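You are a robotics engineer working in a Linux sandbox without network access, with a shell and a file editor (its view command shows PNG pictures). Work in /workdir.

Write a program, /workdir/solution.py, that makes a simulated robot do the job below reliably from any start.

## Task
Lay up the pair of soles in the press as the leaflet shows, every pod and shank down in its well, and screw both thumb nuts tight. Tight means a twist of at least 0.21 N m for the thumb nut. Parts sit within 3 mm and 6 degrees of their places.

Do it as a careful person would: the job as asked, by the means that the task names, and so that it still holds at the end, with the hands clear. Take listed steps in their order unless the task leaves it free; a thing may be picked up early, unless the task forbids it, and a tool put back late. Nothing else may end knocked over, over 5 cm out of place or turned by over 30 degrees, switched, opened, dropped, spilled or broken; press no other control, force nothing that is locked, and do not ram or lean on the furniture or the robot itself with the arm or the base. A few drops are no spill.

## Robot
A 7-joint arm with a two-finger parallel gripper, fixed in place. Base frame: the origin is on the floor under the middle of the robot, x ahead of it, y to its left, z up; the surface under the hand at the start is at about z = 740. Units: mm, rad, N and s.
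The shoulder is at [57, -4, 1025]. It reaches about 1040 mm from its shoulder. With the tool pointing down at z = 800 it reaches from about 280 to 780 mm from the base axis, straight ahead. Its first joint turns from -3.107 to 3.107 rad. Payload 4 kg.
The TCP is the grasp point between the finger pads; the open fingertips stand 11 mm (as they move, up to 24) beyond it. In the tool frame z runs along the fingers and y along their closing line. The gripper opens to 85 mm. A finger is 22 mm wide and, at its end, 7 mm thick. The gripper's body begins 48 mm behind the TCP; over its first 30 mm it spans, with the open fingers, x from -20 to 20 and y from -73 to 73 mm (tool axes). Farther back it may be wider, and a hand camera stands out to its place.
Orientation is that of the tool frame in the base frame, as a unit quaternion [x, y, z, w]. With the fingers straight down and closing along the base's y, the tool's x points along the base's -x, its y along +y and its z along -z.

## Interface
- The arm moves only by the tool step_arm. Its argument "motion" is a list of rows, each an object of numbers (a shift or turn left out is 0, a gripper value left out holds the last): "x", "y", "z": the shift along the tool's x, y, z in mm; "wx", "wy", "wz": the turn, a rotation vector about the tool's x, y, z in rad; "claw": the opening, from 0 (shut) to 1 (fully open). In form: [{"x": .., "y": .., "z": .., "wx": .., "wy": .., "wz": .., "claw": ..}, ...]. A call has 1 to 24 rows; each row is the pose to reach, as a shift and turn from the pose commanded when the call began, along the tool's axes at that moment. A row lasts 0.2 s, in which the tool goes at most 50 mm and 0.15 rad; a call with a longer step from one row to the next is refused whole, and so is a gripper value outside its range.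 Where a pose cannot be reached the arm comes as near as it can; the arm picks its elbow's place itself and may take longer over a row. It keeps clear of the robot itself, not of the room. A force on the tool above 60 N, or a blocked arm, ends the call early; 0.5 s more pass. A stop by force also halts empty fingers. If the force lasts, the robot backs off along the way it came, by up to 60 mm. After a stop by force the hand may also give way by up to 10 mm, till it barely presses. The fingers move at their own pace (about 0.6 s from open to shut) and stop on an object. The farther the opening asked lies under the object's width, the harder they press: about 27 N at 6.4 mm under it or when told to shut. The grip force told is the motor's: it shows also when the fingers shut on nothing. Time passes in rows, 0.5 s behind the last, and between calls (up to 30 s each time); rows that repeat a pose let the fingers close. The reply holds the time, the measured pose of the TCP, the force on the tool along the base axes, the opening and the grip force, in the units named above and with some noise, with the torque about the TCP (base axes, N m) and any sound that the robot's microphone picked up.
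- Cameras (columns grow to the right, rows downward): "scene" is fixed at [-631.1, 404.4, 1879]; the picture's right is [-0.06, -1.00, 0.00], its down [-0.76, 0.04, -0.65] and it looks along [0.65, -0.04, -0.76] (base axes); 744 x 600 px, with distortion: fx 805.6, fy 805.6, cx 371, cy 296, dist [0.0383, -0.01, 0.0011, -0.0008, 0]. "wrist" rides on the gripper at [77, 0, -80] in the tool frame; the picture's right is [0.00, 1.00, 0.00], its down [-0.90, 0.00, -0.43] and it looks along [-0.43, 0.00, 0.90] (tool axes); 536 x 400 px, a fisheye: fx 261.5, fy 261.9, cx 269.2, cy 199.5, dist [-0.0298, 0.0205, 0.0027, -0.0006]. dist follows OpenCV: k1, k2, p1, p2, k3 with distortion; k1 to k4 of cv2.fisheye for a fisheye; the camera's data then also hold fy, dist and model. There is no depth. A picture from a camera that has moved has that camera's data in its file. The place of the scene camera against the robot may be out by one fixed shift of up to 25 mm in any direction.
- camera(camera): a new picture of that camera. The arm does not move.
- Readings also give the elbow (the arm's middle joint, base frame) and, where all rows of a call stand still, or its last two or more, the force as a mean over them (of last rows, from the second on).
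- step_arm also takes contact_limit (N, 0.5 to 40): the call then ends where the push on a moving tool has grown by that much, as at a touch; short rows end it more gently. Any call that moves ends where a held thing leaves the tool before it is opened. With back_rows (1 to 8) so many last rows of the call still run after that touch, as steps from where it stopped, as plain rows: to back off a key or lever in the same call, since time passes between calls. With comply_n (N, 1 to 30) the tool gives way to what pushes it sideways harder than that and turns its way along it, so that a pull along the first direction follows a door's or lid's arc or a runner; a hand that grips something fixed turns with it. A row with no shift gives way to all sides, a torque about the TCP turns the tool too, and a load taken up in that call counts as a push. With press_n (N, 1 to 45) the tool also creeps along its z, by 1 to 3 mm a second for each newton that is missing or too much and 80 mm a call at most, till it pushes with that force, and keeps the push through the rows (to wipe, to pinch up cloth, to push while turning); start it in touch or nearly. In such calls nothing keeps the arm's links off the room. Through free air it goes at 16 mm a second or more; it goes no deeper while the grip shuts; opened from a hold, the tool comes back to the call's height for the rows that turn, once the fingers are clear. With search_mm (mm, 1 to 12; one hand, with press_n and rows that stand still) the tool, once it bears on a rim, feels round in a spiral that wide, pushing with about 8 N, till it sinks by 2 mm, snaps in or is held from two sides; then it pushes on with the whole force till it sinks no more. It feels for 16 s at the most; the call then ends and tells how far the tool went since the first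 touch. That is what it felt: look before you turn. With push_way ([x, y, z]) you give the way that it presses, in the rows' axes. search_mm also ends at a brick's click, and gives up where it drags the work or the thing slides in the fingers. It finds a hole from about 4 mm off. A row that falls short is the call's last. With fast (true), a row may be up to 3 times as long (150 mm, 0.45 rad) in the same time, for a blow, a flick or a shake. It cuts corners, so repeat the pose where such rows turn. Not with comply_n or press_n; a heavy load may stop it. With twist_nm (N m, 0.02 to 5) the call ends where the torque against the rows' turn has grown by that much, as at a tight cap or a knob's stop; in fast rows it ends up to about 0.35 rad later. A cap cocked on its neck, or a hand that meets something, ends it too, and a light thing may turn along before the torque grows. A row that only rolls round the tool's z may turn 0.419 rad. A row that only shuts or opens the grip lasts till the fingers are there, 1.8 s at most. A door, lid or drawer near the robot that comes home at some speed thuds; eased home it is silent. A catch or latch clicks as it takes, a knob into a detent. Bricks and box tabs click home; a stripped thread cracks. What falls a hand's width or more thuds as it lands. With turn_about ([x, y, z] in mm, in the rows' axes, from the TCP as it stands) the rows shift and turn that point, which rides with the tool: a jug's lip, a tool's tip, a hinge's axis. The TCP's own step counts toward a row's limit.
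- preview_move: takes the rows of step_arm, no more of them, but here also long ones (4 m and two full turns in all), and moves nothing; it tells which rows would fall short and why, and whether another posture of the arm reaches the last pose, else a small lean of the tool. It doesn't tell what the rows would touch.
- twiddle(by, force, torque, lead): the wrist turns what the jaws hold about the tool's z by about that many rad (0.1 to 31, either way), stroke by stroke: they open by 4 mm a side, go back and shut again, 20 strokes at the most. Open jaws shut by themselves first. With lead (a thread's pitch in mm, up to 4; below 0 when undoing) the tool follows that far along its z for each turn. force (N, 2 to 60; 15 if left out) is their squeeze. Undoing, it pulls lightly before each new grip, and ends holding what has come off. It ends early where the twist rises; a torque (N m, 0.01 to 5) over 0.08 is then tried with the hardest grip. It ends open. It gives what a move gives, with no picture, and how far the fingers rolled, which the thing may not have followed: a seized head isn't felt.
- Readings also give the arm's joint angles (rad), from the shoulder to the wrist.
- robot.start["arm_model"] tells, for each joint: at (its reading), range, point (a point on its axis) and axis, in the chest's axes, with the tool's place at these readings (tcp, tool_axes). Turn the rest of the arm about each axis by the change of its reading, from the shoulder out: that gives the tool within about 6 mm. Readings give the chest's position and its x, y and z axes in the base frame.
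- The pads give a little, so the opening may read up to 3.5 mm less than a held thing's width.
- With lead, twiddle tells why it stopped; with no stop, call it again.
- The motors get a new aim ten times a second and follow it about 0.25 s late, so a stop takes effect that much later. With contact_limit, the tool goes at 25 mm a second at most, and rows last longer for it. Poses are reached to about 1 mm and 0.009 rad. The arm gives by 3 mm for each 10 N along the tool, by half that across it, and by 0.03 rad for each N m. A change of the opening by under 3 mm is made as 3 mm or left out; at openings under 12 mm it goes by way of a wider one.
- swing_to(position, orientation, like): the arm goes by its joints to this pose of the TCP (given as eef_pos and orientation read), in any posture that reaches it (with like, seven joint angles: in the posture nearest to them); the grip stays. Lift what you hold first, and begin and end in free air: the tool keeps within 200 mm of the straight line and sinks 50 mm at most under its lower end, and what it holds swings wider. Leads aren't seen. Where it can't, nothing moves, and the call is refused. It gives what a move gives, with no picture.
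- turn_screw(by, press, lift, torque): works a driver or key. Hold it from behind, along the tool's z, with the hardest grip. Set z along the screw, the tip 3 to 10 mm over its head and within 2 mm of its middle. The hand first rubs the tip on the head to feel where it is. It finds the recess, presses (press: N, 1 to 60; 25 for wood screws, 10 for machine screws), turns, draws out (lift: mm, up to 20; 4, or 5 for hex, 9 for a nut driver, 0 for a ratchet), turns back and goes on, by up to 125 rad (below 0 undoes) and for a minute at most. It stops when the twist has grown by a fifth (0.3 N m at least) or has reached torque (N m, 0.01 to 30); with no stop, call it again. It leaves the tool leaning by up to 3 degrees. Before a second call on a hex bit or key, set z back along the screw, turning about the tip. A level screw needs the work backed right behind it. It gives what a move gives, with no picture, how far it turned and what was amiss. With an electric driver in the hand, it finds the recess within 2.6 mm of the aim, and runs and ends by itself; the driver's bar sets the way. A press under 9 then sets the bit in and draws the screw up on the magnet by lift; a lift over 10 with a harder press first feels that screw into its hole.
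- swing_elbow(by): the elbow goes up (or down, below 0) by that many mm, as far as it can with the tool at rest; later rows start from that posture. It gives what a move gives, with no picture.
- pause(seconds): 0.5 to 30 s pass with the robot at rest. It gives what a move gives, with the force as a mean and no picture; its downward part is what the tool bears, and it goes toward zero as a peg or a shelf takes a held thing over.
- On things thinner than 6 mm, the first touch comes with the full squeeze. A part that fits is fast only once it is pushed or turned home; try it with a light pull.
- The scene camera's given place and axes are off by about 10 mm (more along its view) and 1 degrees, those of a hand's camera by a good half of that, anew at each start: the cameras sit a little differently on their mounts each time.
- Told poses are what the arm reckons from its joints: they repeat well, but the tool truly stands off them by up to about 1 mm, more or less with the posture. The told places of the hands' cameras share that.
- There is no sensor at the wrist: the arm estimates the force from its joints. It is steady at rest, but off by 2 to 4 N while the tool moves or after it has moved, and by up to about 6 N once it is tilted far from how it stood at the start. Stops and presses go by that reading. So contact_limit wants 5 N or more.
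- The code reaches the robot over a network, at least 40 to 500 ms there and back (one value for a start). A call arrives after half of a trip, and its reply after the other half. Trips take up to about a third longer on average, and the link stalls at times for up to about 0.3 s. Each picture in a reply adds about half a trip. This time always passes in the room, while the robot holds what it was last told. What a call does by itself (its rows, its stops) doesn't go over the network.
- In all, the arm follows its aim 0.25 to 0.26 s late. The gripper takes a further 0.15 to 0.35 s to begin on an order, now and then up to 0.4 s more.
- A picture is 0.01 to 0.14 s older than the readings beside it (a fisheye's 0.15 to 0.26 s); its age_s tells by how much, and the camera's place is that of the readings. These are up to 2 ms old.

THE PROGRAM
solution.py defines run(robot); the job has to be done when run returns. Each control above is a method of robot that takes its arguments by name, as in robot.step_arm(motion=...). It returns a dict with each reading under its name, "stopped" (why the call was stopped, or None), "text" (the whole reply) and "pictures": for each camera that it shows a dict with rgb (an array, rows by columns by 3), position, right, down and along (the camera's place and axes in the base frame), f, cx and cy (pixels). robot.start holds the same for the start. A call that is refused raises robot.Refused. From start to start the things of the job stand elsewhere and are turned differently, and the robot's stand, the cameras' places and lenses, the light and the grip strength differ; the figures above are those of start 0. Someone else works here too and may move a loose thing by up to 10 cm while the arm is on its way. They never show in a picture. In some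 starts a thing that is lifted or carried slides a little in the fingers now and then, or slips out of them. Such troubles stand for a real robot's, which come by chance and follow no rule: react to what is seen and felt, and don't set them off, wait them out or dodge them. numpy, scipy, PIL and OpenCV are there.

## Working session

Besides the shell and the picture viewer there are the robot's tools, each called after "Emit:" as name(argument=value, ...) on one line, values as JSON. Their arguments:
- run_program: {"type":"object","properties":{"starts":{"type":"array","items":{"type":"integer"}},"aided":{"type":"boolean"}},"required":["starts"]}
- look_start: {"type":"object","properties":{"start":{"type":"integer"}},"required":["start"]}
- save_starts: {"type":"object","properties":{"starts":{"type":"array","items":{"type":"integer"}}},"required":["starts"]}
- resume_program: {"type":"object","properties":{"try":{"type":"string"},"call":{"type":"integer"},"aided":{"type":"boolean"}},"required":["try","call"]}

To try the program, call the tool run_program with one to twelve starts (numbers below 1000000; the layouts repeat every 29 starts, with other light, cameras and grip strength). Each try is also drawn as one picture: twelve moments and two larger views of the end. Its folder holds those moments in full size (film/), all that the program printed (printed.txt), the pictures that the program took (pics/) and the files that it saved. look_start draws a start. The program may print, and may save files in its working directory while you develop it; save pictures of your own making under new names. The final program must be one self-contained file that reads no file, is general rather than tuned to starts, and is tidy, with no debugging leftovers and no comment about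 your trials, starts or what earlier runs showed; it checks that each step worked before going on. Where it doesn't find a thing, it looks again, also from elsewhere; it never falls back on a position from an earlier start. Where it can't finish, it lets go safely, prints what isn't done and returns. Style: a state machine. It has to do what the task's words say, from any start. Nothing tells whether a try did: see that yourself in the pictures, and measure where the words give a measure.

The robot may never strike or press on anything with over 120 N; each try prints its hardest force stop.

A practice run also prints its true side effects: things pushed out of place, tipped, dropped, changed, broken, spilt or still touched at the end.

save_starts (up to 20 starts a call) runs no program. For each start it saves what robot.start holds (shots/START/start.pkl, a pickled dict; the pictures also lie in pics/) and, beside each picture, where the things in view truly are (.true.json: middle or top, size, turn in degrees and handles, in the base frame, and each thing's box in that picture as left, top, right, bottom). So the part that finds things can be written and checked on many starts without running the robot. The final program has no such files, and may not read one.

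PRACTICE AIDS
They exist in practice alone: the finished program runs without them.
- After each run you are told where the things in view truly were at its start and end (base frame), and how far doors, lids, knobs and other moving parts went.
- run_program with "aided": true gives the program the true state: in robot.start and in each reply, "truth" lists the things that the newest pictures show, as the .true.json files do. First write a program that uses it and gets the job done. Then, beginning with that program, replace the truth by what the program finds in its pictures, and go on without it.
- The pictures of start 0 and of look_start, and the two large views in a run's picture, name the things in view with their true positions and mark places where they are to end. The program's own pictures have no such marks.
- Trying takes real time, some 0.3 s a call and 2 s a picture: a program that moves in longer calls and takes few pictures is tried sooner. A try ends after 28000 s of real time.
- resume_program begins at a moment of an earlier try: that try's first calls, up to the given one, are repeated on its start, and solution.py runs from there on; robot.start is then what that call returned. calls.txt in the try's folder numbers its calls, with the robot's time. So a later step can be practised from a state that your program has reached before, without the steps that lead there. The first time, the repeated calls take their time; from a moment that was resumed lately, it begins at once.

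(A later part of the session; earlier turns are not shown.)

```bash
cd /workdir && ls && wc -l src/* dev/* && df -h . | tail -1 && free -m && ls runs | tail -30
```

```text
build.py
dev
old
pics
runs
shots
snaps.py
solution.py
src
start0
tmp
  102 src/a_geom.py
  167 src/b_parts.py
  394 src/c_vision.py
  168 src/d_arm.py
  221 src/e_plan.py
  526 src/f_job.py
   25 dev/drop.py
    9 dev/ed.py
   10 dev/rep.py
   47 dev/tail.py
   24 dev/x1.py
   13 dev/x2.py
   30 dev/x3.py
 1736 total
/dev/vda        252G  6.4G   75G   8% /
               total        used        free      shared  buff/cache   available
Mem:            3984         302        3635          13         272        3682
Swap:              0           0           0
021_start4
021_start5
022_start0
022_start13
022_start17
022_start2
022_start22
022_start25
022_start27
022_start3
022_start5
022_start6
022_start8
022_start9
023_start25
024_start25
025_start25
026_start25
027_start1
027_start10
027_start11
027_start12
027_start14
027_start15
027_start16
027_start18
027_start19
027_start4
027_start7
027_start9
```

```bash
cd /workdir && cat build.py dev/tail.py dev/drop.py dev/rep.py tmp/lib.py
```

```text
"""build.py final | build.py [stop=N] [from=RUN:CALL[:state]] [extra=file]"""
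import sys,glob,pickle,base64,re,subprocess
src=''.join(open(f).read() for f in sorted(glob.glob('/workdir/src/*.py')))
o=dict(a.split('=') for a in sys.argv[1:] if '=' in a)
if 'final' in sys.argv:
    out=''.join(l for l in src.splitlines(True) if '#DEV' not in l)
    out=re.sub(r'\n\n\n+(    )',r'\n\n\1',out); out=re.sub(r'\n{4,}','\n\n\n',out)
else:
    out=src+open('/workdir/dev/tail.py').read()+f"STOP = {o.get('stop',99)}\n"
    if 'from' in o:
        run,call,*st=o['from'].split(':'); S=pickle.load(open(glob.glob(f'/workdir/runs/{run}*')[0]+'/snaps.pkl','rb'))
        out+=f"RESUME = ({call}, {base64.b64encode(S[int(call)][2])!r}, {(st or [None])[0]!r})\n"
    else: out+="RESUME = None\n"
    if 'extra' in o: out+=open(o['extra']).read()
open('/workdir/solution.py','w').write(out)
subprocess.run([sys.executable,'-c','import solution'],cwd='/workdir')


# ---- development harness
import pickle, io, base64
LOOKS, SNAPS, CALLS = [], {}, [0]
def log(*words):
    with open('log.txt', 'a') as f:
        print('%3d' % len(LOOKS), *[np.array2string(np.asarray(w), precision=2, suppress_small=True, max_line_width=200) if isinstance(w, (np.ndarray, float)) else w for w in words], file=f)
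class _Counted:
    def __init__(s, robot): s._r = robot; s.start = robot.start; s.Refused = robot.Refused
    def __getattr__(s, name):
        f = getattr(s._r, name)
        def call(**kw):
            CALLS[0] += 1
            return f(**kw)
        return call
class _P(pickle.Pickler):
    def persistent_id(s, o):
        if isinstance(o, Kind): return 'K' + o.name
        if isinstance(o, _Counted): return 'robot'
        if isinstance(o, type) and globals().get(o.__name__) is o: return 'C' + o.__name__
        if getattr(o, '__self__', None).__class__ is Job: return 'M' + o.__name__
import time
BEGAN = time.time()
def snapshot(job, state):
    if time.time() - BEGAN > 5400:
        raise RuntimeError('real time is up')
    f = io.BytesIO(); _P(f).dump((job.__dict__, state.__name__))
    SNAPS.setdefault(CALLS[0], (state.__name__, str(job.todo[0]) if job.todo else '', f.getvalue()))
def run(robot):
    robot = _Counted(robot)
    try:
        if RESUME is None:
            return Job(robot).work()
        job = Job.__new__(Job)
        class _U(pickle.Unpickler):
            def persistent_load(s, k):
                if k[0] == 'M': return getattr(job, k[1:])
                return robot if k == 'robot' else globals()[k[1:]] if k[0] == 'C' else next(x for x in STOCK if x.name == k[1:])
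        CALLS[0] = RESUME[0]
        d, name = _U(io.BytesIO(base64.b64decode(RESUME[1]))).load()
        job.__dict__.update(FRESH); job.__dict__.update(d)
        np.savez('calib.npz', mount=job.mount, told=job.told_mount, press=job.press, white=job.white)
        job.work(getattr(job, RESUME[2] or name))
    finally:
        pickle.dump(LOOKS, open('looks.pkl', 'wb')); pickle.dump(SNAPS, open('snaps.pkl', 'wb'))
FRESH = {}

# ---- practice only: let go of each carried part once, somewhere on its way
DROP_KINDS = None
_carry, _dropped, _rng = Job.carry, set(), []
def carry(self):
    if not _rng: _rng.append(np.random.default_rng(int(self.press[0, 3] * 1000) + SEED))
    key = len(self.placed)
    if key in _dropped or (DROP_KINDS and self.part.kind not in DROP_KINDS): return _carry(self)
    _dropped.add(key)
    arm = self.arm
    def follow(poses, gap=None):
        del arm.follow
        k = int(len(poses) * _rng[0].uniform(0.25, 0.97))
        if k > 4: arm.follow(poses[:k - 4])
        rows = poses[max(k - 4, 0):k + 1]
        out = [dict(zip(('x', 'y', 'z', 'wx', 'wy', 'wz'), step_of(inv(arm.aim) @ T).tolist())) for T in rows]
        out[1]['claw'] = min((self.grip.width + 14) / STROKE, 1)
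        arm.settle(arm.robot.step_arm(motion=out))
        raise Setback('DROP %d/%d' % (k, len(poses)))
    arm.follow = follow
    return _carry(self)
Job.carry = carry
SEED = 0
PATIENCE = 5
STOP = 17
"""rep.py RUN : short report of the runs"""
import sys,glob,re
for d in sorted(glob.glob(f'/workdir/runs/{sys.argv[1]}*'),key=lambda d:int(d.split('start')[1])):
    L=open(d+'/log.txt').read().splitlines(); print('##',d.split('/')[-1],open(d+'/printed.txt').read().strip()[-110:].replace('\n',' '))
    step=''
    for l in L:
        if '==' in l: step=re.sub(r' *\[.*','',l.split('==')[1])
        m=re.search(r'in hand \[(.*?)\] \[(.*?)\] (\S+) (\S+)',l)
        odd=m and (max(abs(float(x)) for x in m[1].split())>1 or max(abs(float(x)) for x in m[2].split())>1.5 or float(m[4])<0.6)
        if odd or re.search(r'!!|lost at|astray|not found|felt round|off by|missing \[\(',l) or ('stopped:' in l and 'twist' not in l and 'sank and' not in l): print(l[:int(sys.argv[2]) if len(sys.argv)>2 else 130],'<',step)
import sys,json,glob,os,pickle,time
import numpy as np
from PIL import Image
np.set_printoptions(precision=3,suppress=True,linewidth=200)
for _f in sorted(glob.glob('/workdir/src/*.py')): exec(compile(open(_f).read(),_f,'exec'))
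def load(f):
    d=json.load(open(f.replace('.png','.json'))); d['rgb']=np.array(Image.open(f).convert('RGB')); return d
_a=np.radians(25.46); MT=pose(np.array([[0,1,0],[-np.cos(_a),0,-np.sin(_a)],[-np.sin(_a),0,np.cos(_a)]]).T,[77,0,-80])
def mkview(f,mount=MT,gap=85,white=None):
    d=load(f); return View(d,camera_pose(d)@inv(MT),mount,gap,table_colour(d) if white is None else white)
def save(ims,cols,f='/workdir/tmp/a.png'):
    h=max(i.shape[0] for i in ims); w=max(i.shape[1] for i in ims); rows=(len(ims)+cols-1)//cols
    W=np.zeros((h*rows,w*cols,3),np.uint8)
    for k,i in enumerate(ims): W[(k//cols)*h:(k//cols)*h+i.shape[0],(k%cols)*w:(k%cols)*w+i.shape[1]]=i
    Image.fromarray(W).save(f)
def draw(v,items,scale=2,box=None,mask=True):
    im=np.clip(255*(v.rgb/255)**0.7,0,255).astype(np.uint8)
    if mask: im[v.clear==0]=im[v.clear==0]*0.7+np.array([40,0,40])
    im=cv2.resize(im,None,fx=scale,fy=scale,interpolation=cv2.INTER_CUBIC)
    for shape,T in items:
        e=trace(v,shape,T,2); u=v.pixels(apply(T,e.points))
        for p,o,s,d in zip(u,e.found,e.seen,e.shift):
            if s: cv2.circle(im,tuple(((p+0.5)*scale-0.5).round().astype(int)),1,(0,255,255) if o and abs(d)<1 else (255,0,255),-1)
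    if box is not None: im=im[int(box[1]*scale):int(box[3]*scale),int(box[0]*scale):int(box[2]*scale)]
    return im
def ortho(v,Tf,xr,yr,z,res):
    X,Y=np.meshgrid(np.arange(xr[0],xr[1],res),np.arange(yr[1],yr[0],-res))
    return np.clip(255*(np.maximum(sample(v.rgb,v.pixels(apply(Tf,np.stack([X,Y,np.full_like(X,z)],-1))),cv2.INTER_CUBIC),0)/255)**.7,0,255).astype(np.uint8)
def crop(v,P,half,n=300,gam=0.6):
    c=apply(inv(v.T),P); z=c/np.linalg.norm(c); up=v.T[:3,:3].T@[0,0,1.]
    x=np.cross(z,up); x/=np.linalg.norm(x); y=np.cross(z,x)
    a,b=np.meshgrid(np.linspace(-half,half,n),np.linspace(-half,half,n))
    im=sample(v.rgb,v.lens.project(c+a[...,None]*x+b[...,None]*y),cv2.INTER_CUBIC)
    return np.clip(255*(np.maximum(im,0)/255.)**gam,0,255).astype(np.uint8)
def truth(n):
    out={}
    for f in sorted(glob.glob(f'/workdir/shots/{n%29}/pics/*.true.json')):
        for t in json.load(open(f))['things']: out[(t['name'],round(t['centre'][0]),round(t['centre'][1]))]=t
    return list(out.values())
def xyy(T): return np.r_[T[:3,3],np.degrees(yaw_of(T))].round(1)
def runviews(d):
    c=np.load(d+'/calib.npz'); vs=[]
    for f in sorted(glob.glob(d+'/pics/*wrist.png'))[1:]:
        p=load(f); v=View(p,camera_pose(p)@inv(c['told']),c['mount'],85,c['white']); v.f=f; vs.append(v)
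    return c,vs
KINDS_=[OUTSOLE,MIDSOLE,BOARD,SHANK,HEEL_POD,BALL_POD,SMALL_POD,BAR,NUT]
def pic(d,n):
    """picture number n (as logged) of a run"""
    c=np.load(d+'/calib.npz'); L=pickle.load(open(d+'/looks.pkl','rb'))
    p=load(sorted(glob.glob(d+'/pics/*wrist.png'))[n])
    return View(p,camera_pose(p)@inv(c['told']),c['mount'],L[n-1][0],c['white'])
def pic(d,n):
    c=np.load(d+'/calib.npz'); L=pickle.load(open(d+'/looks.pkl','rb'))
    p=load(sorted(glob.glob(d+'/pics/*wrist.png'))[-len(L):][n-1])
    return View(p,camera_pose(p)@inv(c['told']),c['mount'],L[n-1][0],c['white'])
import io
def log(*a): print(*a)
def snapjob(d,call=None,state=None,k=0):
    S=pickle.load(open(d+'/snaps.pkl','rb'))
    if call is None: call=[c for c,v in S.items() if v[0]==state][k]
    job=Job.__new__(Job)
    class U(pickle.Unpickler):
        def persistent_load(s,k):
            if k[0]=='M': return getattr(job,k[1:])
            return None if k=='robot' else globals()[k[1:]] if k[0]=='C' else next(x for x in STOCK if x.name==k[1:])
    dd,name=U(io.BytesIO(S[call][2])).load(); job.__dict__.update(dd); return job
```

```bash
cd /workdir && cat src/a_geom.py src/b_parts.py
```

```text
"""Lays up a pair of soles in a pin press and screws the press down.

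Lengths are in mm, angles in rad; poses are 4 x 4 matrices in the base frame unless said otherwise.
A part's frame lies in the middle of its underside, with x along it (on a sole toward the toe).
The press frame lies in the middle of the plate's top, with x toward the toes and y to the left.
"""
from dataclasses import dataclass, field
from functools import cache
from itertools import product

import cv2
import numpy as np
from scipy.interpolate import CubicSpline
from scipy.ndimage import gaussian_filter1d, maximum_filter
from scipy.spatial.transform import Rotation


# ---------------------------------------------------------------- geometry

FLIP = np.diag([1.0, -1.0, -1.0])


def rotv(v):
    return Rotation.from_rotvec(np.asarray(v, float)).as_matrix()


def rotz(angle):
    c, s = np.cos(angle), np.sin(angle)
    return np.array([[c, -s, 0], [s, c, 0], [0, 0, 1.0]])


def logr(R):
    return Rotation.from_matrix(R).as_rotvec()


def wrap(angle):
    return (angle + np.pi) % (2 * np.pi) - np.pi


def ramp(x, low, high):
    return np.clip((x - low) / (high - low), 0, 1)


def pose(R=None, p=(0, 0, 0)):
    T = np.eye(4)
    if R is not None:
        T[:3, :3] = R
    T[:3, 3] = p
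    return T


def flat(x, y, z, yaw=0.0):
    return pose(rotz(yaw), (x, y, z))


def nudge(step):
    return pose(rotv(step[3:6]), step[:3])


def step_of(T):
    return np.r_[T[:3, 3], logr(T[:3, :3])]


def inv(T):
    return pose(T[:3, :3].T, -T[:3, :3].T @ T[:3, 3])


def apply(T, points):
    return np.asarray(points, float) @ T[:3, :3].T + T[:3, 3]


def at_height(points, z):
    return np.c_[points, np.full(len(points), z)]


def raised(T, by):
    return flat(0, 0, by) @ T


def yaw_of(T):
    return np.arctan2(T[1, 0], T[0, 0])


def heading_of(tool):
    """The heading of a tool pose, told by its closing line, which stays about level."""
    return np.arctan2(tool[0, 1], -tool[1, 1])


def lean_of(T):
    return np.arccos(np.clip(T[2, 2], -1, 1))


def apart(A, B):
    """Distance between two poses as seen from above."""
    return np.linalg.norm(A[:2, 3] - B[:2, 3])


def down(heading, tilt=0.0, lean=0.0):
    """Tool axes with the fingers down, the camera toward the heading and the tips tilted that way."""
    return Rotation.from_euler('ZYX', (heading, -tilt, lean)).as_matrix() @ FLIP


# ---------------------------------------------------------------- the press and its parts

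TABLE, PLATE = 740.0, 752.0
LEFT, RIGHT = 1, -1
SOLE_Y = 55.1
STUD_X, STUD_Y, STUD_TOP = -7.8, 119.3, 78.0
PINS = [(-112.0, 55.9), (-65.8, 21.3), (-66.1, 91.8), (35.6, 99.1), (57.9, 11.0), (112.0, 45.5)]
PIN_TOP = 34.0
PITCH, THREAD = 1.25, 7.5
PRINTED = np.array([
    (-104.9, -1.2), (-100.5, -15.7), (-87.9, -24.4), (-72.8, -27.3), (-57.4, -26.0), (-42.4, -22.6), (-27.4, -18.9),
    (-12.1, -17.1), (3.2, -19.0), (17.8, -24.1), (31.8, -30.6), (46.4, -35.6), (61.8, -37.2), (77.1, -35.4),
    (91.2, -29.6), (102.1, -18.7), (104.7, -3.7), (99.7, 10.7), (89.0, 21.7), (75.6, 29.3), (61.0, 34.4),
    (45.8, 36.8), (30.4, 36.8), (15.0, 35.0), (-0.2, 32.4), (-15.5, 30.2), (-30.9, 29.1), (-46.4, 29.5),
    (-61.8, 30.0), (-77.3, 29.3), (-91.8, 24.6), (-102.7, 14.0)])
WALL, RIM, LINE = range(3)


def sole(grow, n=120, y=0.0, side=LEFT):
    """Points and outward normals of the outline printed on the plate, grown by so much."""
    count = len(PRINTED)
    curve = CubicSpline(np.arange(count + 1), np.vstack([PRINTED, PRINTED[:1]]), bc_type='periodic')
    t = np.linspace(0, count, n, endpoint=False)
    along = curve(t, 1)
    normals = np.c_[along[:, 1], -along[:, 0]] / np.linalg.norm(along, axis=1)[:, None]
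    return (curve(t) + grow * normals + [0, y]) * [1, side], normals * [1, side]


def circle(x, y, radius, n=36):
    angles = np.linspace(0, 2 * np.pi, n, endpoint=False)
    normals = np.c_[np.cos(angles), np.sin(angles)]
    return [x, y] + radius * normals, normals


def segment(a, b, n):
    along = np.subtract(b, a) / np.linalg.norm(np.subtract(b, a))
    return np.linspace(a, b, n), np.tile([along[1], -along[0]], (n, 1))


def rectangle(x, y, length, width, nx, ny, corner=2.5):
    a, b = length / 2, width / 2
    sides = [segment((corner - a, -b), (a - corner, -b), nx), segment((a, corner - b), (a, b - corner), ny),
             segment((a - corner, b), (corner - a, b), nx), segment((-a, b - corner), (-a, corner - b), ny)]
    return np.vstack([points for points, _ in sides]) + [x, y], np.vstack([normals for _, normals in sides])


class Shape:
    """The edges that a picture shows of a thing, from (curve, sort, height, drop) entries.

    A WALL is the silhouette, which lies lower by its drop where it faces the camera;
    a RIM borders a darker hollow; a LINE is thin and dark.
    """

    def __init__(self, colour, curves, side=LEFT):
        counts = [len(curve[0]) for curve, *_ in curves]
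        self.colour = colour
        self.sort, heights, self.drop = (np.repeat([entry[k] for entry in curves], counts) for k in (1, 2, 3))
        self.points = np.c_[np.vstack([curve[0] for curve, *_ in curves]) * [1, side], heights]
        self.normals = np.c_[np.vstack([curve[1] for curve, *_ in curves]) * [1, side], np.zeros(len(heights))]


@dataclass(eq=False)
class Kind:
    """A kind of part, drawn as its left-hand version."""
    name: str
    colour: str
    height: float
    outline: tuple
    wall: tuple
    marks: list = field(default_factory=list)
    relief: list = field(default_factory=list)
    symmetry: int = 1

    @property
    def round(self):
        return self.symmetry == 0

    @property
    def sided(self):
        return self.symmetry == 1

    @property
    def size(self):
        return float(np.abs(self.outline[0]).max())

    def turns(self):
        """The turns that leave it looking the same."""
        return [flat(0, 0, 0, angle) for angle in np.linspace(0, 2 * np.pi, self.symmetry or 24, endpoint=False)]

    def nearest(self, T, to):
        return min((T @ turn for turn in self.turns()), key=lambda turned: abs(yaw_of(inv(to) @ turned)))

    def shape(self, side=LEFT, marked=True):
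        return Shape(self.colour, [(self.outline, WALL, *self.wall)] + self.marks * marked, side)


def pod(name, colour, radius):
    rings = [(circle(0, 0, share * radius, 24), LINE, 10, 0) for share in (0.68, 0.34)]
    return Kind(name, colour, 10, circle(0, 0, radius - 0.15), (8.8, 7.8), rings, symmetry=0)


HEEL_WELL, SHANK_WELL, BALL_WELL = (-73.1, 1.0), (-12.1, 6.0), (47.9, -16.0)
SMALL_WELLS = [(42.9, 19.0), (82.9, -7.0)]
WELL_DEPTH = 10.4
WELLS = [circle(*HEEL_WELL, 19.8), rectangle(*SHANK_WELL, 61.3, 19.6, 16, 5), circle(*BALL_WELL, 13.75),
         *(circle(*well, 11.2) for well in SMALL_WELLS)]
PLATE_OUTLINE = rectangle(0, 0, 250, 276, 2, 2, 0)
HANDLE, HANDLE_TOP = (-7.5, 5.3, 68.0, 33.0), 25.0

OUTSOLE = Kind('outsole', 'dark', 8, sole(1.7), (8, 6))
MIDSOLE = Kind('midsole', 'blue', 17, sole(1.95), (17, 16.2), [(well, RIM, 17, 0) for well in WELLS],
               [(well, 17 - WELL_DEPTH) for well in WELLS])
BOARD = Kind('press board', 'wood', 9, sole(1.95), (9, 7), relief=[(rectangle(*HANDLE, 2, 2, 0), HANDLE_TOP)])
SHANK = Kind('shank', 'white', 10, rectangle(0, 0, 59.6, 17.8, 16, 6), (10, 0),
             [(segment((-22, y), (22, y), 10), LINE, 10, 0) for y in (-4, 0, 4)], symmetry=2)
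HEEL_POD = pod('yellow heel pod', 'yellow', 19.0)
BALL_POD = pod('red ball pod', 'red', 13.0)
SMALL_POD = pod('green small pod', 'green', 10.5)
BAR = Kind('bar', 'red', 10, rectangle(0, 0, 270, 28, 40, 8), (10, 8),
           [(circle(x, 0, 4.6, 16), RIM, 10, 0) for x in (-STUD_Y, STUD_Y)], symmetry=2)
NUT = Kind('thumb nut', 'dark', 15, circle(0, 0, 14.7, 48), (14.4, 9), [(circle(0, 0, 4, 20), RIM, 15, 0)],
           symmetry=0)
PRINT = Shape('print', [(sole(0, 140, SOLE_Y, side), LINE, 0, 0) for side in (LEFT, RIGHT)])
INSERTS = (SHANK, HEEL_POD, BALL_POD, SMALL_POD)
LEAFLET_WIDTH = 430.0
LEAFLET_FOOT = Shape('white', [(segment((0, LEAFLET_WIDTH / 2), (0, -LEAFLET_WIDTH / 2), 44), WALL, 0, 0)])
STOCK = {OUTSOLE: 1, MIDSOLE: 1, BOARD: 1, BAR: 1, SHANK: 2, HEEL_POD: 2, BALL_POD: 2, SMALL_POD: 4, NUT: 2}


@dataclass(eq=False)
class Part:
    kind: Kind
    side: int
    T: np.ndarray
    range: float = np.inf
    missed: bool = False

    @property
    def astray(self):
        """Whether it lies on something else than the table."""
        return abs(self.T[2, 3] - TABLE) > 0.5 or lean_of(self.T) > 0.01


@dataclass(eq=False)
class Step:
    """One part to put in, and its place in the press frame."""
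    kind: Kind
    side: int
    place: np.ndarray

    def __str__(self):
        return self.kind.name if self.kind is BAR else f'{self.kind.name} ({"left" if self.side == LEFT else "right"})'


def leaflet_steps():
    def pair(kind, z, x=0.0, y=0.0):
        return [Step(kind, side, flat(x, side * (SOLE_Y + y), z)) for side in (LEFT, RIGHT)]

    stack = OUTSOLE.height + MIDSOLE.height
    floor = stack - WELL_DEPTH
    return [*pair(OUTSOLE, 0), *pair(MIDSOLE, OUTSOLE.height),
            *pair(SHANK, floor, *SHANK_WELL), *pair(HEEL_POD, floor, *HEEL_WELL), *pair(BALL_POD, floor, *BALL_WELL),
            *pair(SMALL_POD, floor, *SMALL_WELLS[0]), *pair(SMALL_POD, floor, *SMALL_WELLS[1]), *pair(BOARD, stack),
            Step(BAR, LEFT, flat(STUD_X, 0, stack + HANDLE_TOP, np.pi / 2)),
            *pair(NUT, stack + HANDLE_TOP + BAR.height, STUD_X, STUD_Y - SOLE_Y)]
```

```bash
cd /workdir && cat src/c_vision.py
```

```text
# ---------------------------------------------------------------- vision

DIRECTIONS = 24


def tip_reach(gap):
    """How far the fingertips stand beyond the TCP at this opening."""
    return np.sqrt(57.5 ** 2 - (min(gap, 85) / 2 - 5.5) ** 2) - 33.0


def hand_blocks(gap):
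    """One half of the gripper as (half thickness along x, convex profile in y and z) in the tool frame."""
    y, tip = gap / 2, tip_reach(gap)
    return [(11.0, [(y, tip), (y + 7.8, tip), (y + 9.5, tip - 20), (y + 13, tip - 38), (y, tip - 38)]),
            (13.5, [(y + 2, tip - 38), (y + 13, tip - 38), (y + 31, tip - 48), (y + 32, tip - 58), (y + 2, tip - 52)]),
            (13.5, [(y + 32, tip - 50), (y + 19, tip - 50), (30, -90), (y / 4 + 61, -90)]),
            (19.5, [(y + 2, tip - 43), (y + 8, tip - 39), (y + 14, tip - 46), (18, -80), (7, -75)]),
            (18.0, [(0, -53), (18, -53), (38, -75), (0, -90)]),
            (30.0, [(0, -72), (30, -72), (38, -90), (0, -90)])]


def sample(image, uv, how=cv2.INTER_LINEAR):
    return cv2.remap(image, *np.moveaxis(uv.astype(np.float32), -1, 0).copy(), how)


def camera_pose(picture):
    U, _, V = np.linalg.svd(np.array([picture['right'], picture['down'], picture['along']], float).T)
    return pose(U @ V, picture['position'])


def table_colour(picture):
    """The commonest bright colour in a picture of the table; it serves as white."""
    logs = np.log(cv2.GaussianBlur(picture['rgb'][:230].astype(np.float32), (0, 0), 1.5) + 4)
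    a, b, light = logs[..., 0] - logs[..., 1], logs[..., 2] - logs[..., 1], logs.mean(2)
    lit = light > np.percentile(light, 90) - 0.6
    counts, edges_a, edges_b = np.histogram2d(a[lit], b[lit], bins=60, range=[[-0.2, 0.4], [-0.45, 0.15]])
    i, j = np.unravel_index(cv2.GaussianBlur(counts, (0, 0), 1.5).argmax(), counts.shape)
    near = lit & (np.hypot(a - edges_a[i], b - edges_b[j]) < 0.04)
    return np.exp([np.median(a[near]), 0, np.median(b[near])])


class Fisheye:
    def __init__(self, picture):
        self.focal = np.array([picture['f'], picture['fy']])
        self.centre = np.array([picture['cx'], picture['cy']])
        self.terms = np.r_[picture['dist'][3::-1], 1.0]

    def project(self, points):
        radius = np.hypot(points[..., 0], points[..., 1]) + 1e-9
        angle = np.arctan2(radius, points[..., 2])
        gain = angle * np.polyval(self.terms, angle ** 2) / radius
        return points[..., :2] * gain[..., None] * self.focal + self.centre

    def rays(self, uv):
        xy = (uv - self.centre) / self.focal
        angle = bent = np.linalg.norm(xy, axis=-1, keepdims=True) + 1e-12
        for _ in range(6):
            angle = bent / np.polyval(self.terms, angle ** 2)
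        return np.concatenate([xy / bent * np.sin(angle), np.cos(angle)], axis=-1)


class View:
    """A white-balanced wrist picture with its pose and a mask of the pixels that nothing hides."""

    def __init__(self, picture, tool, mount, gap, white):
        self.lens = Fisheye(picture)
        self.tool = tool
        self.borders = {}
        self.T = tool @ mount
        self.rgb = (picture['rgb'] / white).astype(np.float32)
        logs = np.log(cv2.GaussianBlur(self.rgb, (0, 0), 0.7) + 6)
        self.a, self.b = logs[..., 0] - logs[..., 1], logs[..., 2] - logs[..., 1]
        self.light = np.log(self.rgb.mean(2) + 6)
        usual = cv2.medianBlur(np.clip(self.rgb.mean(2), 0, 255).astype(np.uint8), 61).astype(np.float32)
        self.glare = np.clip(logs.min(2) - np.log(usual + 6) - 0.05, 0, 0.3)
        self.clear = np.zeros(self.light.shape, np.uint8)
        cv2.circle(self.clear, self.lens.centre.astype(int), int(self.lens.focal[0] * 1.07), 1, -1)
        self.clear[:3] = self.clear[-3:] = self.clear[:, :3] = self.clear[:, -3:] = 0
        for side in (1, -1):
            for half, profile in hand_blocks(gap):
                self.hide(apply(tool, [(x, side * y, z) for x in (-half, half) for y, z in profile]))

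    def hide(self, corners):
        """Masks the convex body with these corners."""
        uv = self.pixels(np.linspace(corners[:, None], corners[None], 4).reshape(-1, 3))
        hull = cv2.convexHull(uv.round().astype(np.int32))
        cv2.fillConvexPoly(self.clear, hull, 0)
        cv2.polylines(self.clear, [hull], True, 0, 3)

    def pixels(self, points):
        return self.lens.project(apply(inv(self.T), points))

    def shows(self, points):
        uv = self.pixels(points)
        return sample(self.clear, uv.reshape(len(uv), -1, 2), cv2.INTER_NEAREST).reshape(uv.shape[:-1]) > 0

    def below(self, z):
        return flat(*self.T[:2, 3], z)

    def ground(self, uv, plane, height):
        """Where the rays of these pixels meet a height above the plane, in its frame."""
        T = inv(plane) @ self.T
        rays = self.lens.rays(uv) @ T[:3, :3].T
        return T[:2, 3] + rays[:, :2] * (height - T[2, 3]) / np.minimum(rays[:, 2:], -1e-3)

    def tone(self, colour):
        """An image in which things of this colour are bright."""
        a, b = self.a, self.b
        if colour == 'blue':
            return 0.6 * (b - a)
        if colour == 'wood':
            return 1.5 * (a - b)
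        if colour == 'yellow':
            return 1.5 * (1 - np.exp(b)) + self.glare
        if colour == 'red':
            return a - 0.3 * np.abs(b) + self.glare
        if colour == 'green':
            return -a - 0.6 * b + self.glare
        if colour == 'white':
            return self.light + np.where(b - a < 0.2, 3 * (b - a), 0.8 - (b - a))
        return -self.light

    def edge_pixels(self, colour):
        if colour not in self.borders:
            self.borders[colour] = self.find_edge_pixels(colour)
        return self.borders[colour]

    def find_edge_pixels(self, colour):
        """Pixels on the borders of a colour (or on printed lines), with outward directions and strengths up to 100."""
        if colour == 'print':
            image = cv2.GaussianBlur(self.light, (0, 0), 0.8)
            xx, yy, xy = (cv2.Sobel(image, cv2.CV_32F, *order) / 4 for order in ((2, 0), (0, 2), (1, 1)))
            strength, angle = 1.5 * (xx + yy + np.hypot(xx - yy, 2 * xy)), np.arctan2(2 * xy, xx - yy) / 2
        else:
            image = cv2.GaussianBlur(self.tone(colour), (0, 0), 0.8)
            x, y = (cv2.Sobel(image, cv2.CV_32F, *order) / -8 for order in ((1, 0), (0, 1)))
            strength, angle = np.hypot(x, y), np.arctan2(y, x)
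        out = np.dstack([np.cos(angle), np.sin(angle)])
        uv = np.dstack(np.indices(image.shape)[::-1]).astype(float)
        keep = (strength > 0.02) & (self.clear > 0)
        keep &= (strength >= sample(strength, uv + out)) & (strength >= sample(strength, uv - out))
        return uv[keep], out[keep], (100 * ramp(strength[keep], 0.0, 0.045)).astype(np.uint8)

    def colours(self, points):
        """(a, b, light) at those of the points that show; one row of NaN if none does."""
        uv = self.pixels(points)[self.shows(points)][None]
        if uv.size == 0:
            return np.full((1, 3), np.nan)
        return np.column_stack([sample(image, uv)[0] for image in (self.a, self.b, self.light)])


@dataclass(eq=False)
class Edges:
    """For each point of a shape: where it lies, and the edge found across it in the picture."""
    points: np.ndarray
    uv: np.ndarray
    out: np.ndarray
    shift: np.ndarray
    found: np.ndarray
    seen: np.ndarray

    def misses(self, lens, in_camera):
        return ((lens.project(apply(in_camera, self.points)) - self.uv) * self.out).sum(1)[self.found]


def trace(view, shape, T, reach):
    """Looks for the shape's edges within reach pixels of where the pose puts them."""
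    in_camera = inv(view.T) @ T
    points = shape.points.copy()
    sight = np.linalg.inv(in_camera)[:3, 3] - points
    lower = ((sight * shape.normals).sum(1) > 0) == (sight[:, 2] > -shape.drop / 2)
    points[:, 2] -= shape.drop * lower
    outward = shape.normals + np.outer((shape.drop > 0) * (0.5 - lower), [0, 0, 1.0])
    uv, ahead, outside = (view.lens.project(apply(in_camera, points + step))
                          for step in (0, np.cross([0, 0, 1.0], shape.normals), outward))
    along = (ahead - uv) / np.linalg.norm(ahead - uv, axis=1)[:, None]
    out = np.c_[along[:, 1], -along[:, 0]]
    out *= np.sign(((outside - uv) * out).sum(1) + 1e-9)[:, None]
    steps = np.arange(-np.ceil(reach) - 3, np.ceil(reach) + 3.1, 0.5)
    strip = uv[:, None] + out[:, None] * steps[:, None]

    def slope(image, order=1):
        profile = sum(sample(image, strip + k * along[:, None], cv2.INTER_CUBIC) for k in (-1, 0, 1)) / 3
        return gaussian_filter1d(profile, 1.7, axis=1, order=order)

    score = np.where((shape.sort == LINE)[:, None], 8 * slope(view.light, 2), 3 * slope(view.light))
    sharpness = score.copy()
    wall = shape.sort == WALL
    if wall.any():
        score[wall] = -2 * slope(view.tone(shape.colour))[wall]
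        sharpness[wall] = np.linalg.norm(slope(view.rgb)[wall], axis=2)
    free = cv2.erode(sample(view.clear, strip, cv2.INTER_NEAREST), np.ones((1, 5), np.uint8)) > 0
    liking = np.minimum(score, 0.096 + 0.2 * score) * np.exp(-0.5 * (steps / reach) ** 2) * free
    liking[:, 1:-1] *= (score[:, 1:-1] >= score[:, :-2]) & (score[:, 1:-1] >= score[:, 2:])
    rows = np.arange(len(points))
    best = liking[:, 5:-5].argmax(1) + 5
    seen = free[:, len(steps) // 2]
    found = (score[rows, best] > 0.022) & (liking[rows, best] > 0) & seen
    window, farthest = np.arange(-3, 6), np.where(wall & (slope(view.light)[rows, best + 2] > 0.03), 5, 3)
    sharpest = window[np.where(window <= farthest[:, None], sharpness[rows[:, None], best[:, None] + window], -1).argmax(1)]
    peaked = (-3 < sharpest) & (sharpest < farthest)
    best = best + sharpest * peaked
    low, mid, high = (np.where(peaked, sharpness[rows, best + k], score[rows, best + k]) for k in (-1, 0, 1))
    shift = steps[best] + 0.25 * np.clip((low - high) / np.minimum(low - 2 * mid + high, -1e-9), -1, 1)
    return Edges(points, uv + out * shift[:, None], out, shift, found, seen)


def settle(misses, z, scales):
    """Robust least squares on pixel misses, with a unit Gaussian prior on the unknowns z."""
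    start = misses(z)
    J = np.array([(misses(z + 1e-4 * axis) - start) / 1e-4 for axis in np.eye(len(z))]).T
    for scale in scales:
        miss = misses(z)
        weight = (1 + (miss / scale) ** 2) ** -1.5
        z = z - np.linalg.solve(J.T @ (J * weight[:, None]) + np.eye(len(z)), J.T @ (weight * miss) + z)
    return z


@dataclass(eq=False)
class Fit:
    """A pose, the share of the shape that is in view, the share of that which lies on edges, and its stretch."""
    T: np.ndarray
    seen: float
    match: float
    stretch: np.ndarray


def fit(views, shape, guess, slack, reaches=(7, 4, 2.5, 2), stretch=(0, 0)):
    """Moves the shape onto its edges.

    The slack tells how freely it shifts along and turns about its own axes, and, if it has two more
    entries, how freely it stretches along x and y, as soft things do in the grip.
    """
    axes = np.eye(8)[:len(slack)] * np.array(slack)[:, None]
    axes = axes[axes.any(1)]

    def placed(z):
        step = z @ axes
        return guess @ nudge(step) @ np.diag([*(1 + step[6:] + stretch), 1, 1])

    z = np.zeros(len(axes))
    for reach in reaches:
        traced = [(view, trace(view, shape, placed(z), reach)) for view in views]

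        def misses(z):
            return np.concatenate([edges.misses(view.lens, inv(view.T) @ placed(z)) for view, edges in traced])

        z = settle(misses, z, np.geomspace(reach / 2, max(reach / 6, 0.4), 5))
    traced = [trace(view, shape, placed(z), 2) for view in views]
    seen = np.array([edges.seen for edges in traced])
    hits = np.array([edges.found & (np.abs(edges.shift) < 1) for edges in traced])
    outline = shape.sort == shape.sort[0]
    match = max(hits.sum() / max(seen.sum(), 1), hits[:, outline].sum() / max(seen[:, outline].sum(), 1))
    return Fit(guess @ nudge(z @ axes), seen.mean(), match, (z @ axes)[6:] + stretch)


def search(view, shape, plane, symmetry=1, count=6, span=480):
    """(score, pose) of where the shape, lying in the plane near its origin, agrees with the picture's edges."""
    size = np.abs(shape.points[:, :2]).max()
    cell = 4.0 if size > 60 else 2.0
    rim = int(size * 1.3 / cell) + 2
    n = int(2 * span / cell)
    corner = -span - rim * cell
    uv, out, strength = view.edge_pixels(shape.colour)
    votes = np.zeros((DIRECTIONS, n + 2 * rim, n + 2 * rim), np.uint8)
    top, foot = shape.points[0, 2], shape.points[0, 2] - shape.drop[0]
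    on_top = view.ground(uv, plane, top)
    normals = (view.ground(uv + out[:, ::-1] * [0.5, -0.5], plane, top) - on_top)[:, ::-1] * [1, -1]
    facing = (((inv(plane) @ view.T)[:2, 3] - on_top) * normals).sum(1) > 0
    cells = ((view.ground(uv, plane, np.where(facing, foot, top)[:, None]) - corner) / cell).round().astype(int)
    bins = (np.arctan2(normals[:, 1], normals[:, 0]) / (2 * np.pi) * DIRECTIONS).round().astype(int)
    inside = ((cells >= 0) & (cells < n + 2 * rim)).all(1)
    for turn in (0, DIRECTIONS // 2) if shape.colour == 'print' else (0,):
        np.maximum.at(votes, ((bins[inside] + turn) % DIRECTIONS, *cells[inside].T), strength[inside])
    votes = np.maximum(votes, maximum_filter(votes, 3, mode='wrap') // 5 * 4)
    grid = np.dstack([*np.indices(votes.shape[1:]) * cell + corner, np.full(votes.shape[1:], top)])
    votes[:, ~view.shows(apply(plane, grid))] = 35
    chosen = np.flatnonzero(shape.sort == shape.sort[0])
    chosen = chosen[::max(1, len(chosen) // 44)]
    best, best_yaw = np.zeros((n, n), np.uint16), np.zeros((n, n))
    for yaw in np.arange(0, 2 * np.pi / symmetry, 1.4 * cell / size) if symmetry else [0.0]:
        offsets = (shape.points[chosen] @ rotz(yaw).T / cell).round().astype(int) + rim
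        ways = (np.arctan2(shape.normals[chosen, 1], shape.normals[chosen, 0]) + yaw) / (2 * np.pi) * DIRECTIONS
        total = np.zeros((n, n), np.uint16)
        for (i, j, _), way in zip(offsets, ways.round().astype(int) % DIRECTIONS):
            total += votes[way, i:i + n, j:j + n]
        best_yaw[total > best] = yaw
        np.maximum(best, total, out=best)
    guesses = []
    while len(guesses) < count and best.max() > 50 * len(chosen):
        i, j = np.unravel_index(best.argmax(), best.shape)
        guesses.append((int(best.max()), plane @ flat(i * cell - span, j * cell - span, 0, best_yaw[i, j])))
        best[max(i - 5, 0):i + 6, max(j - 5, 0):j + 7] = 0
    return guesses


def has_colour(view, kind, side, T):
    """Whether what lies just inside the outline has the colour of this kind of part."""
    points, normals = (array * [1, side] for array in kind.outline)
    a, b, light = np.median(view.colours(apply(T, at_height(points - 4 * normals, kind.wall[0]))), axis=0)
    around = np.median(view.colours(apply(T, at_height(points + 10 * normals, 0)))[:, 2])
    return {'dark': abs(a) < 0.12 and -0.08 < b < 0.3 and light < around - 0.03,
            'white': abs(a) < 0.1 and 0.01 < b < 0.25 and light > around - 0.05,
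            'blue': b - a > 0.45,
            'wood': 0.05 < a < 0.32 and -0.45 < b < -0.08,
            'yellow': b < -0.1 and -0.1 < a < -0.45 * b,
            'red': a > 0.14 and abs(b) < 0.6 * a,
            'green': a < -0.1 and b < 0.03}[kind.colour]


def on_table(view, kind, side, T):
    """Whether bare table shows round the outline."""
    points, normals = (array * [1, side] for array in kind.outline)
    around = view.colours(apply(T, at_height(points + 10 * normals, 0)))
    return np.mean(np.hypot(around[:, 0], around[:, 1]) < 0.055) > 0.35


def locate(view, kind, side, guess, marked=False, reaches=(5, 3, 2)):
    """The fit of a part that lies close to the guess and in the same plane."""
    return fit([view], kind.shape(side, marked), guess, (30, 30, 0, 0, 0, 0.5 * (not kind.round)), reaches)


def confirm(view, part):
    """The fit of a part that still lies where it was seen, or None."""
    found = locate(view, part.kind, part.side, part.T, True, (7, 4, 2.5, 2))
    least = 0.45 if part.kind.round and has_colour(view, part.kind, part.side, found.T) else 0.7
    return found if found.seen > 0.5 and found.match > least and apart(found.T, part.T) < 8 else None


def fills_well(view, kind, place):
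    """Whether the midsole's blue is covered all over the middle of a well."""
    colours = view.colours(apply(place, at_height(np.vstack([kind.outline[0] * share for share in (0.3, 0.65)]), 10)))
    return np.mean(colours[:, 1] < 0.45) > 0.85


def spot(view, kind, side, span=480):
    """The fits of all parts of a kind that lie on the table in this view, best first."""
    guesses = search(view, kind.shape(side, marked=False), view.below(TABLE), kind.symmetry, 4 if kind.sided else 12, span)
    fits = [locate(view, kind, side, guess) for _, guess in guesses]
    fits = [f for f in fits if f.seen >= (0.65 if kind.sided else 0.88) and f.match > 0.75
            and has_colour(view, kind, side, f.T) and on_table(view, kind, side, f.T)]
    fits.sort(key=lambda f: -f.match)
    return [f for k, f in enumerate(fits) if all(apart(f.T, better.T) > kind.size for better in fits[:k])]


def refit(views, kind, side, guess, reaches=(4, 2.5, 2)):
    """The fit of a part at any height and slant; it counts as level, or as on the table, where that fits as well."""
    shape, spin = kind.shape(side, marked=False), 0.2 * (not kind.round)
    best = fit(views, shape, guess, (15, 15, 15, 0.2, 0.2, spin), reaches)
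    x, y, z = apply(best.T, [0, 0, kind.height / 2]) - [0, 0, kind.height / 2]
    if lean_of(best.T) * kind.size < 4:
        level = flat(x, y, TABLE if z < TABLE + 3 else z, yaw_of(best.T))
        found = fit(views, shape, level, (15, 15, 15 * (z >= TABLE + 3), 0, 0, spin), (2.5, 2))
        best = found if found.match > best.match - 0.06 else best
    return best


def spot_astray(views, kind, side, near):
    """The fits of parts of a kind that lie near a pose at any height and slant, best first."""
    shape = kind.shape(side, marked=False)
    rings = [(0, 1), (0.28, 6), (0.56, 10), (0.85, 12)] + [(1.2, 12), (np.pi / 2, 12)] * (kind.size < 60)
    slants = [rotv([tilt * np.cos(way), tilt * np.sin(way), 0])
              for tilt, count in rings for way in np.arange(count) * 2 * np.pi / count]
    guesses = [guess for z in np.arange(TABLE + 10, PLATE + STUD_TOP, 24) for R in slants
               for guess in search(views[0], shape, pose(R, (*near[:2, 3], z)), kind.symmetry, 2 if kind.size > 60 else 5, 110)]
    slack = (15, 15, 15, 0.2, 0.2, 0.2 * (not kind.round))
    fits = []
    for guess in [near] + [guess for _, guess in sorted(guesses, key=lambda guess: -guess[0])[:60]]:
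        found = refit(views, kind, side, fit(views[:1], shape, guess, slack, (7, 4)).T, (12, 9, 6, 4, 2.5, 2))
        if found.seen > 0.5 and found.match > 0.6 and any(has_colour(view, kind, side, found.T) for view in views):
            fits.append(found)
    return sorted(fits, key=lambda found: -found.match)


def calibrate(views, mount, press):
    """Finds where the camera truly sits on the hand, and the press, from views of the printed outlines."""
    slack = np.r_[[10] * 3, [0.02] * 3, 30, 30, 0.1, np.tile([0.15] * 3 + [0.0003] * 3, len(views))]
    traced = [trace(view, PRINT, fit([view], PRINT, press, (20, 20, 15, 0.03, 0.03, 0.05)).T, 2) for view in views]

    def poses(z):
        x = z * slack
        return mount @ nudge(x[:6]), press @ flat(x[6], x[7], 0, x[8]), x[9:].reshape(-1, 6)

    def misses(z):
        camera, plate, errors = poses(z)
        return np.concatenate([edges.misses(view.lens, inv(view.tool @ nudge(error) @ camera) @ plate)
                               for view, edges, error in zip(views, traced, errors)])

    z = np.zeros(len(slack))
    for scales in ((30, 10, 5), (3, 1.5, 1), (0.7, 0.5, 0.5)):
        z = settle(misses, z, scales)
    return *poses(z)[:2], np.median(np.abs(misses(z)))
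```

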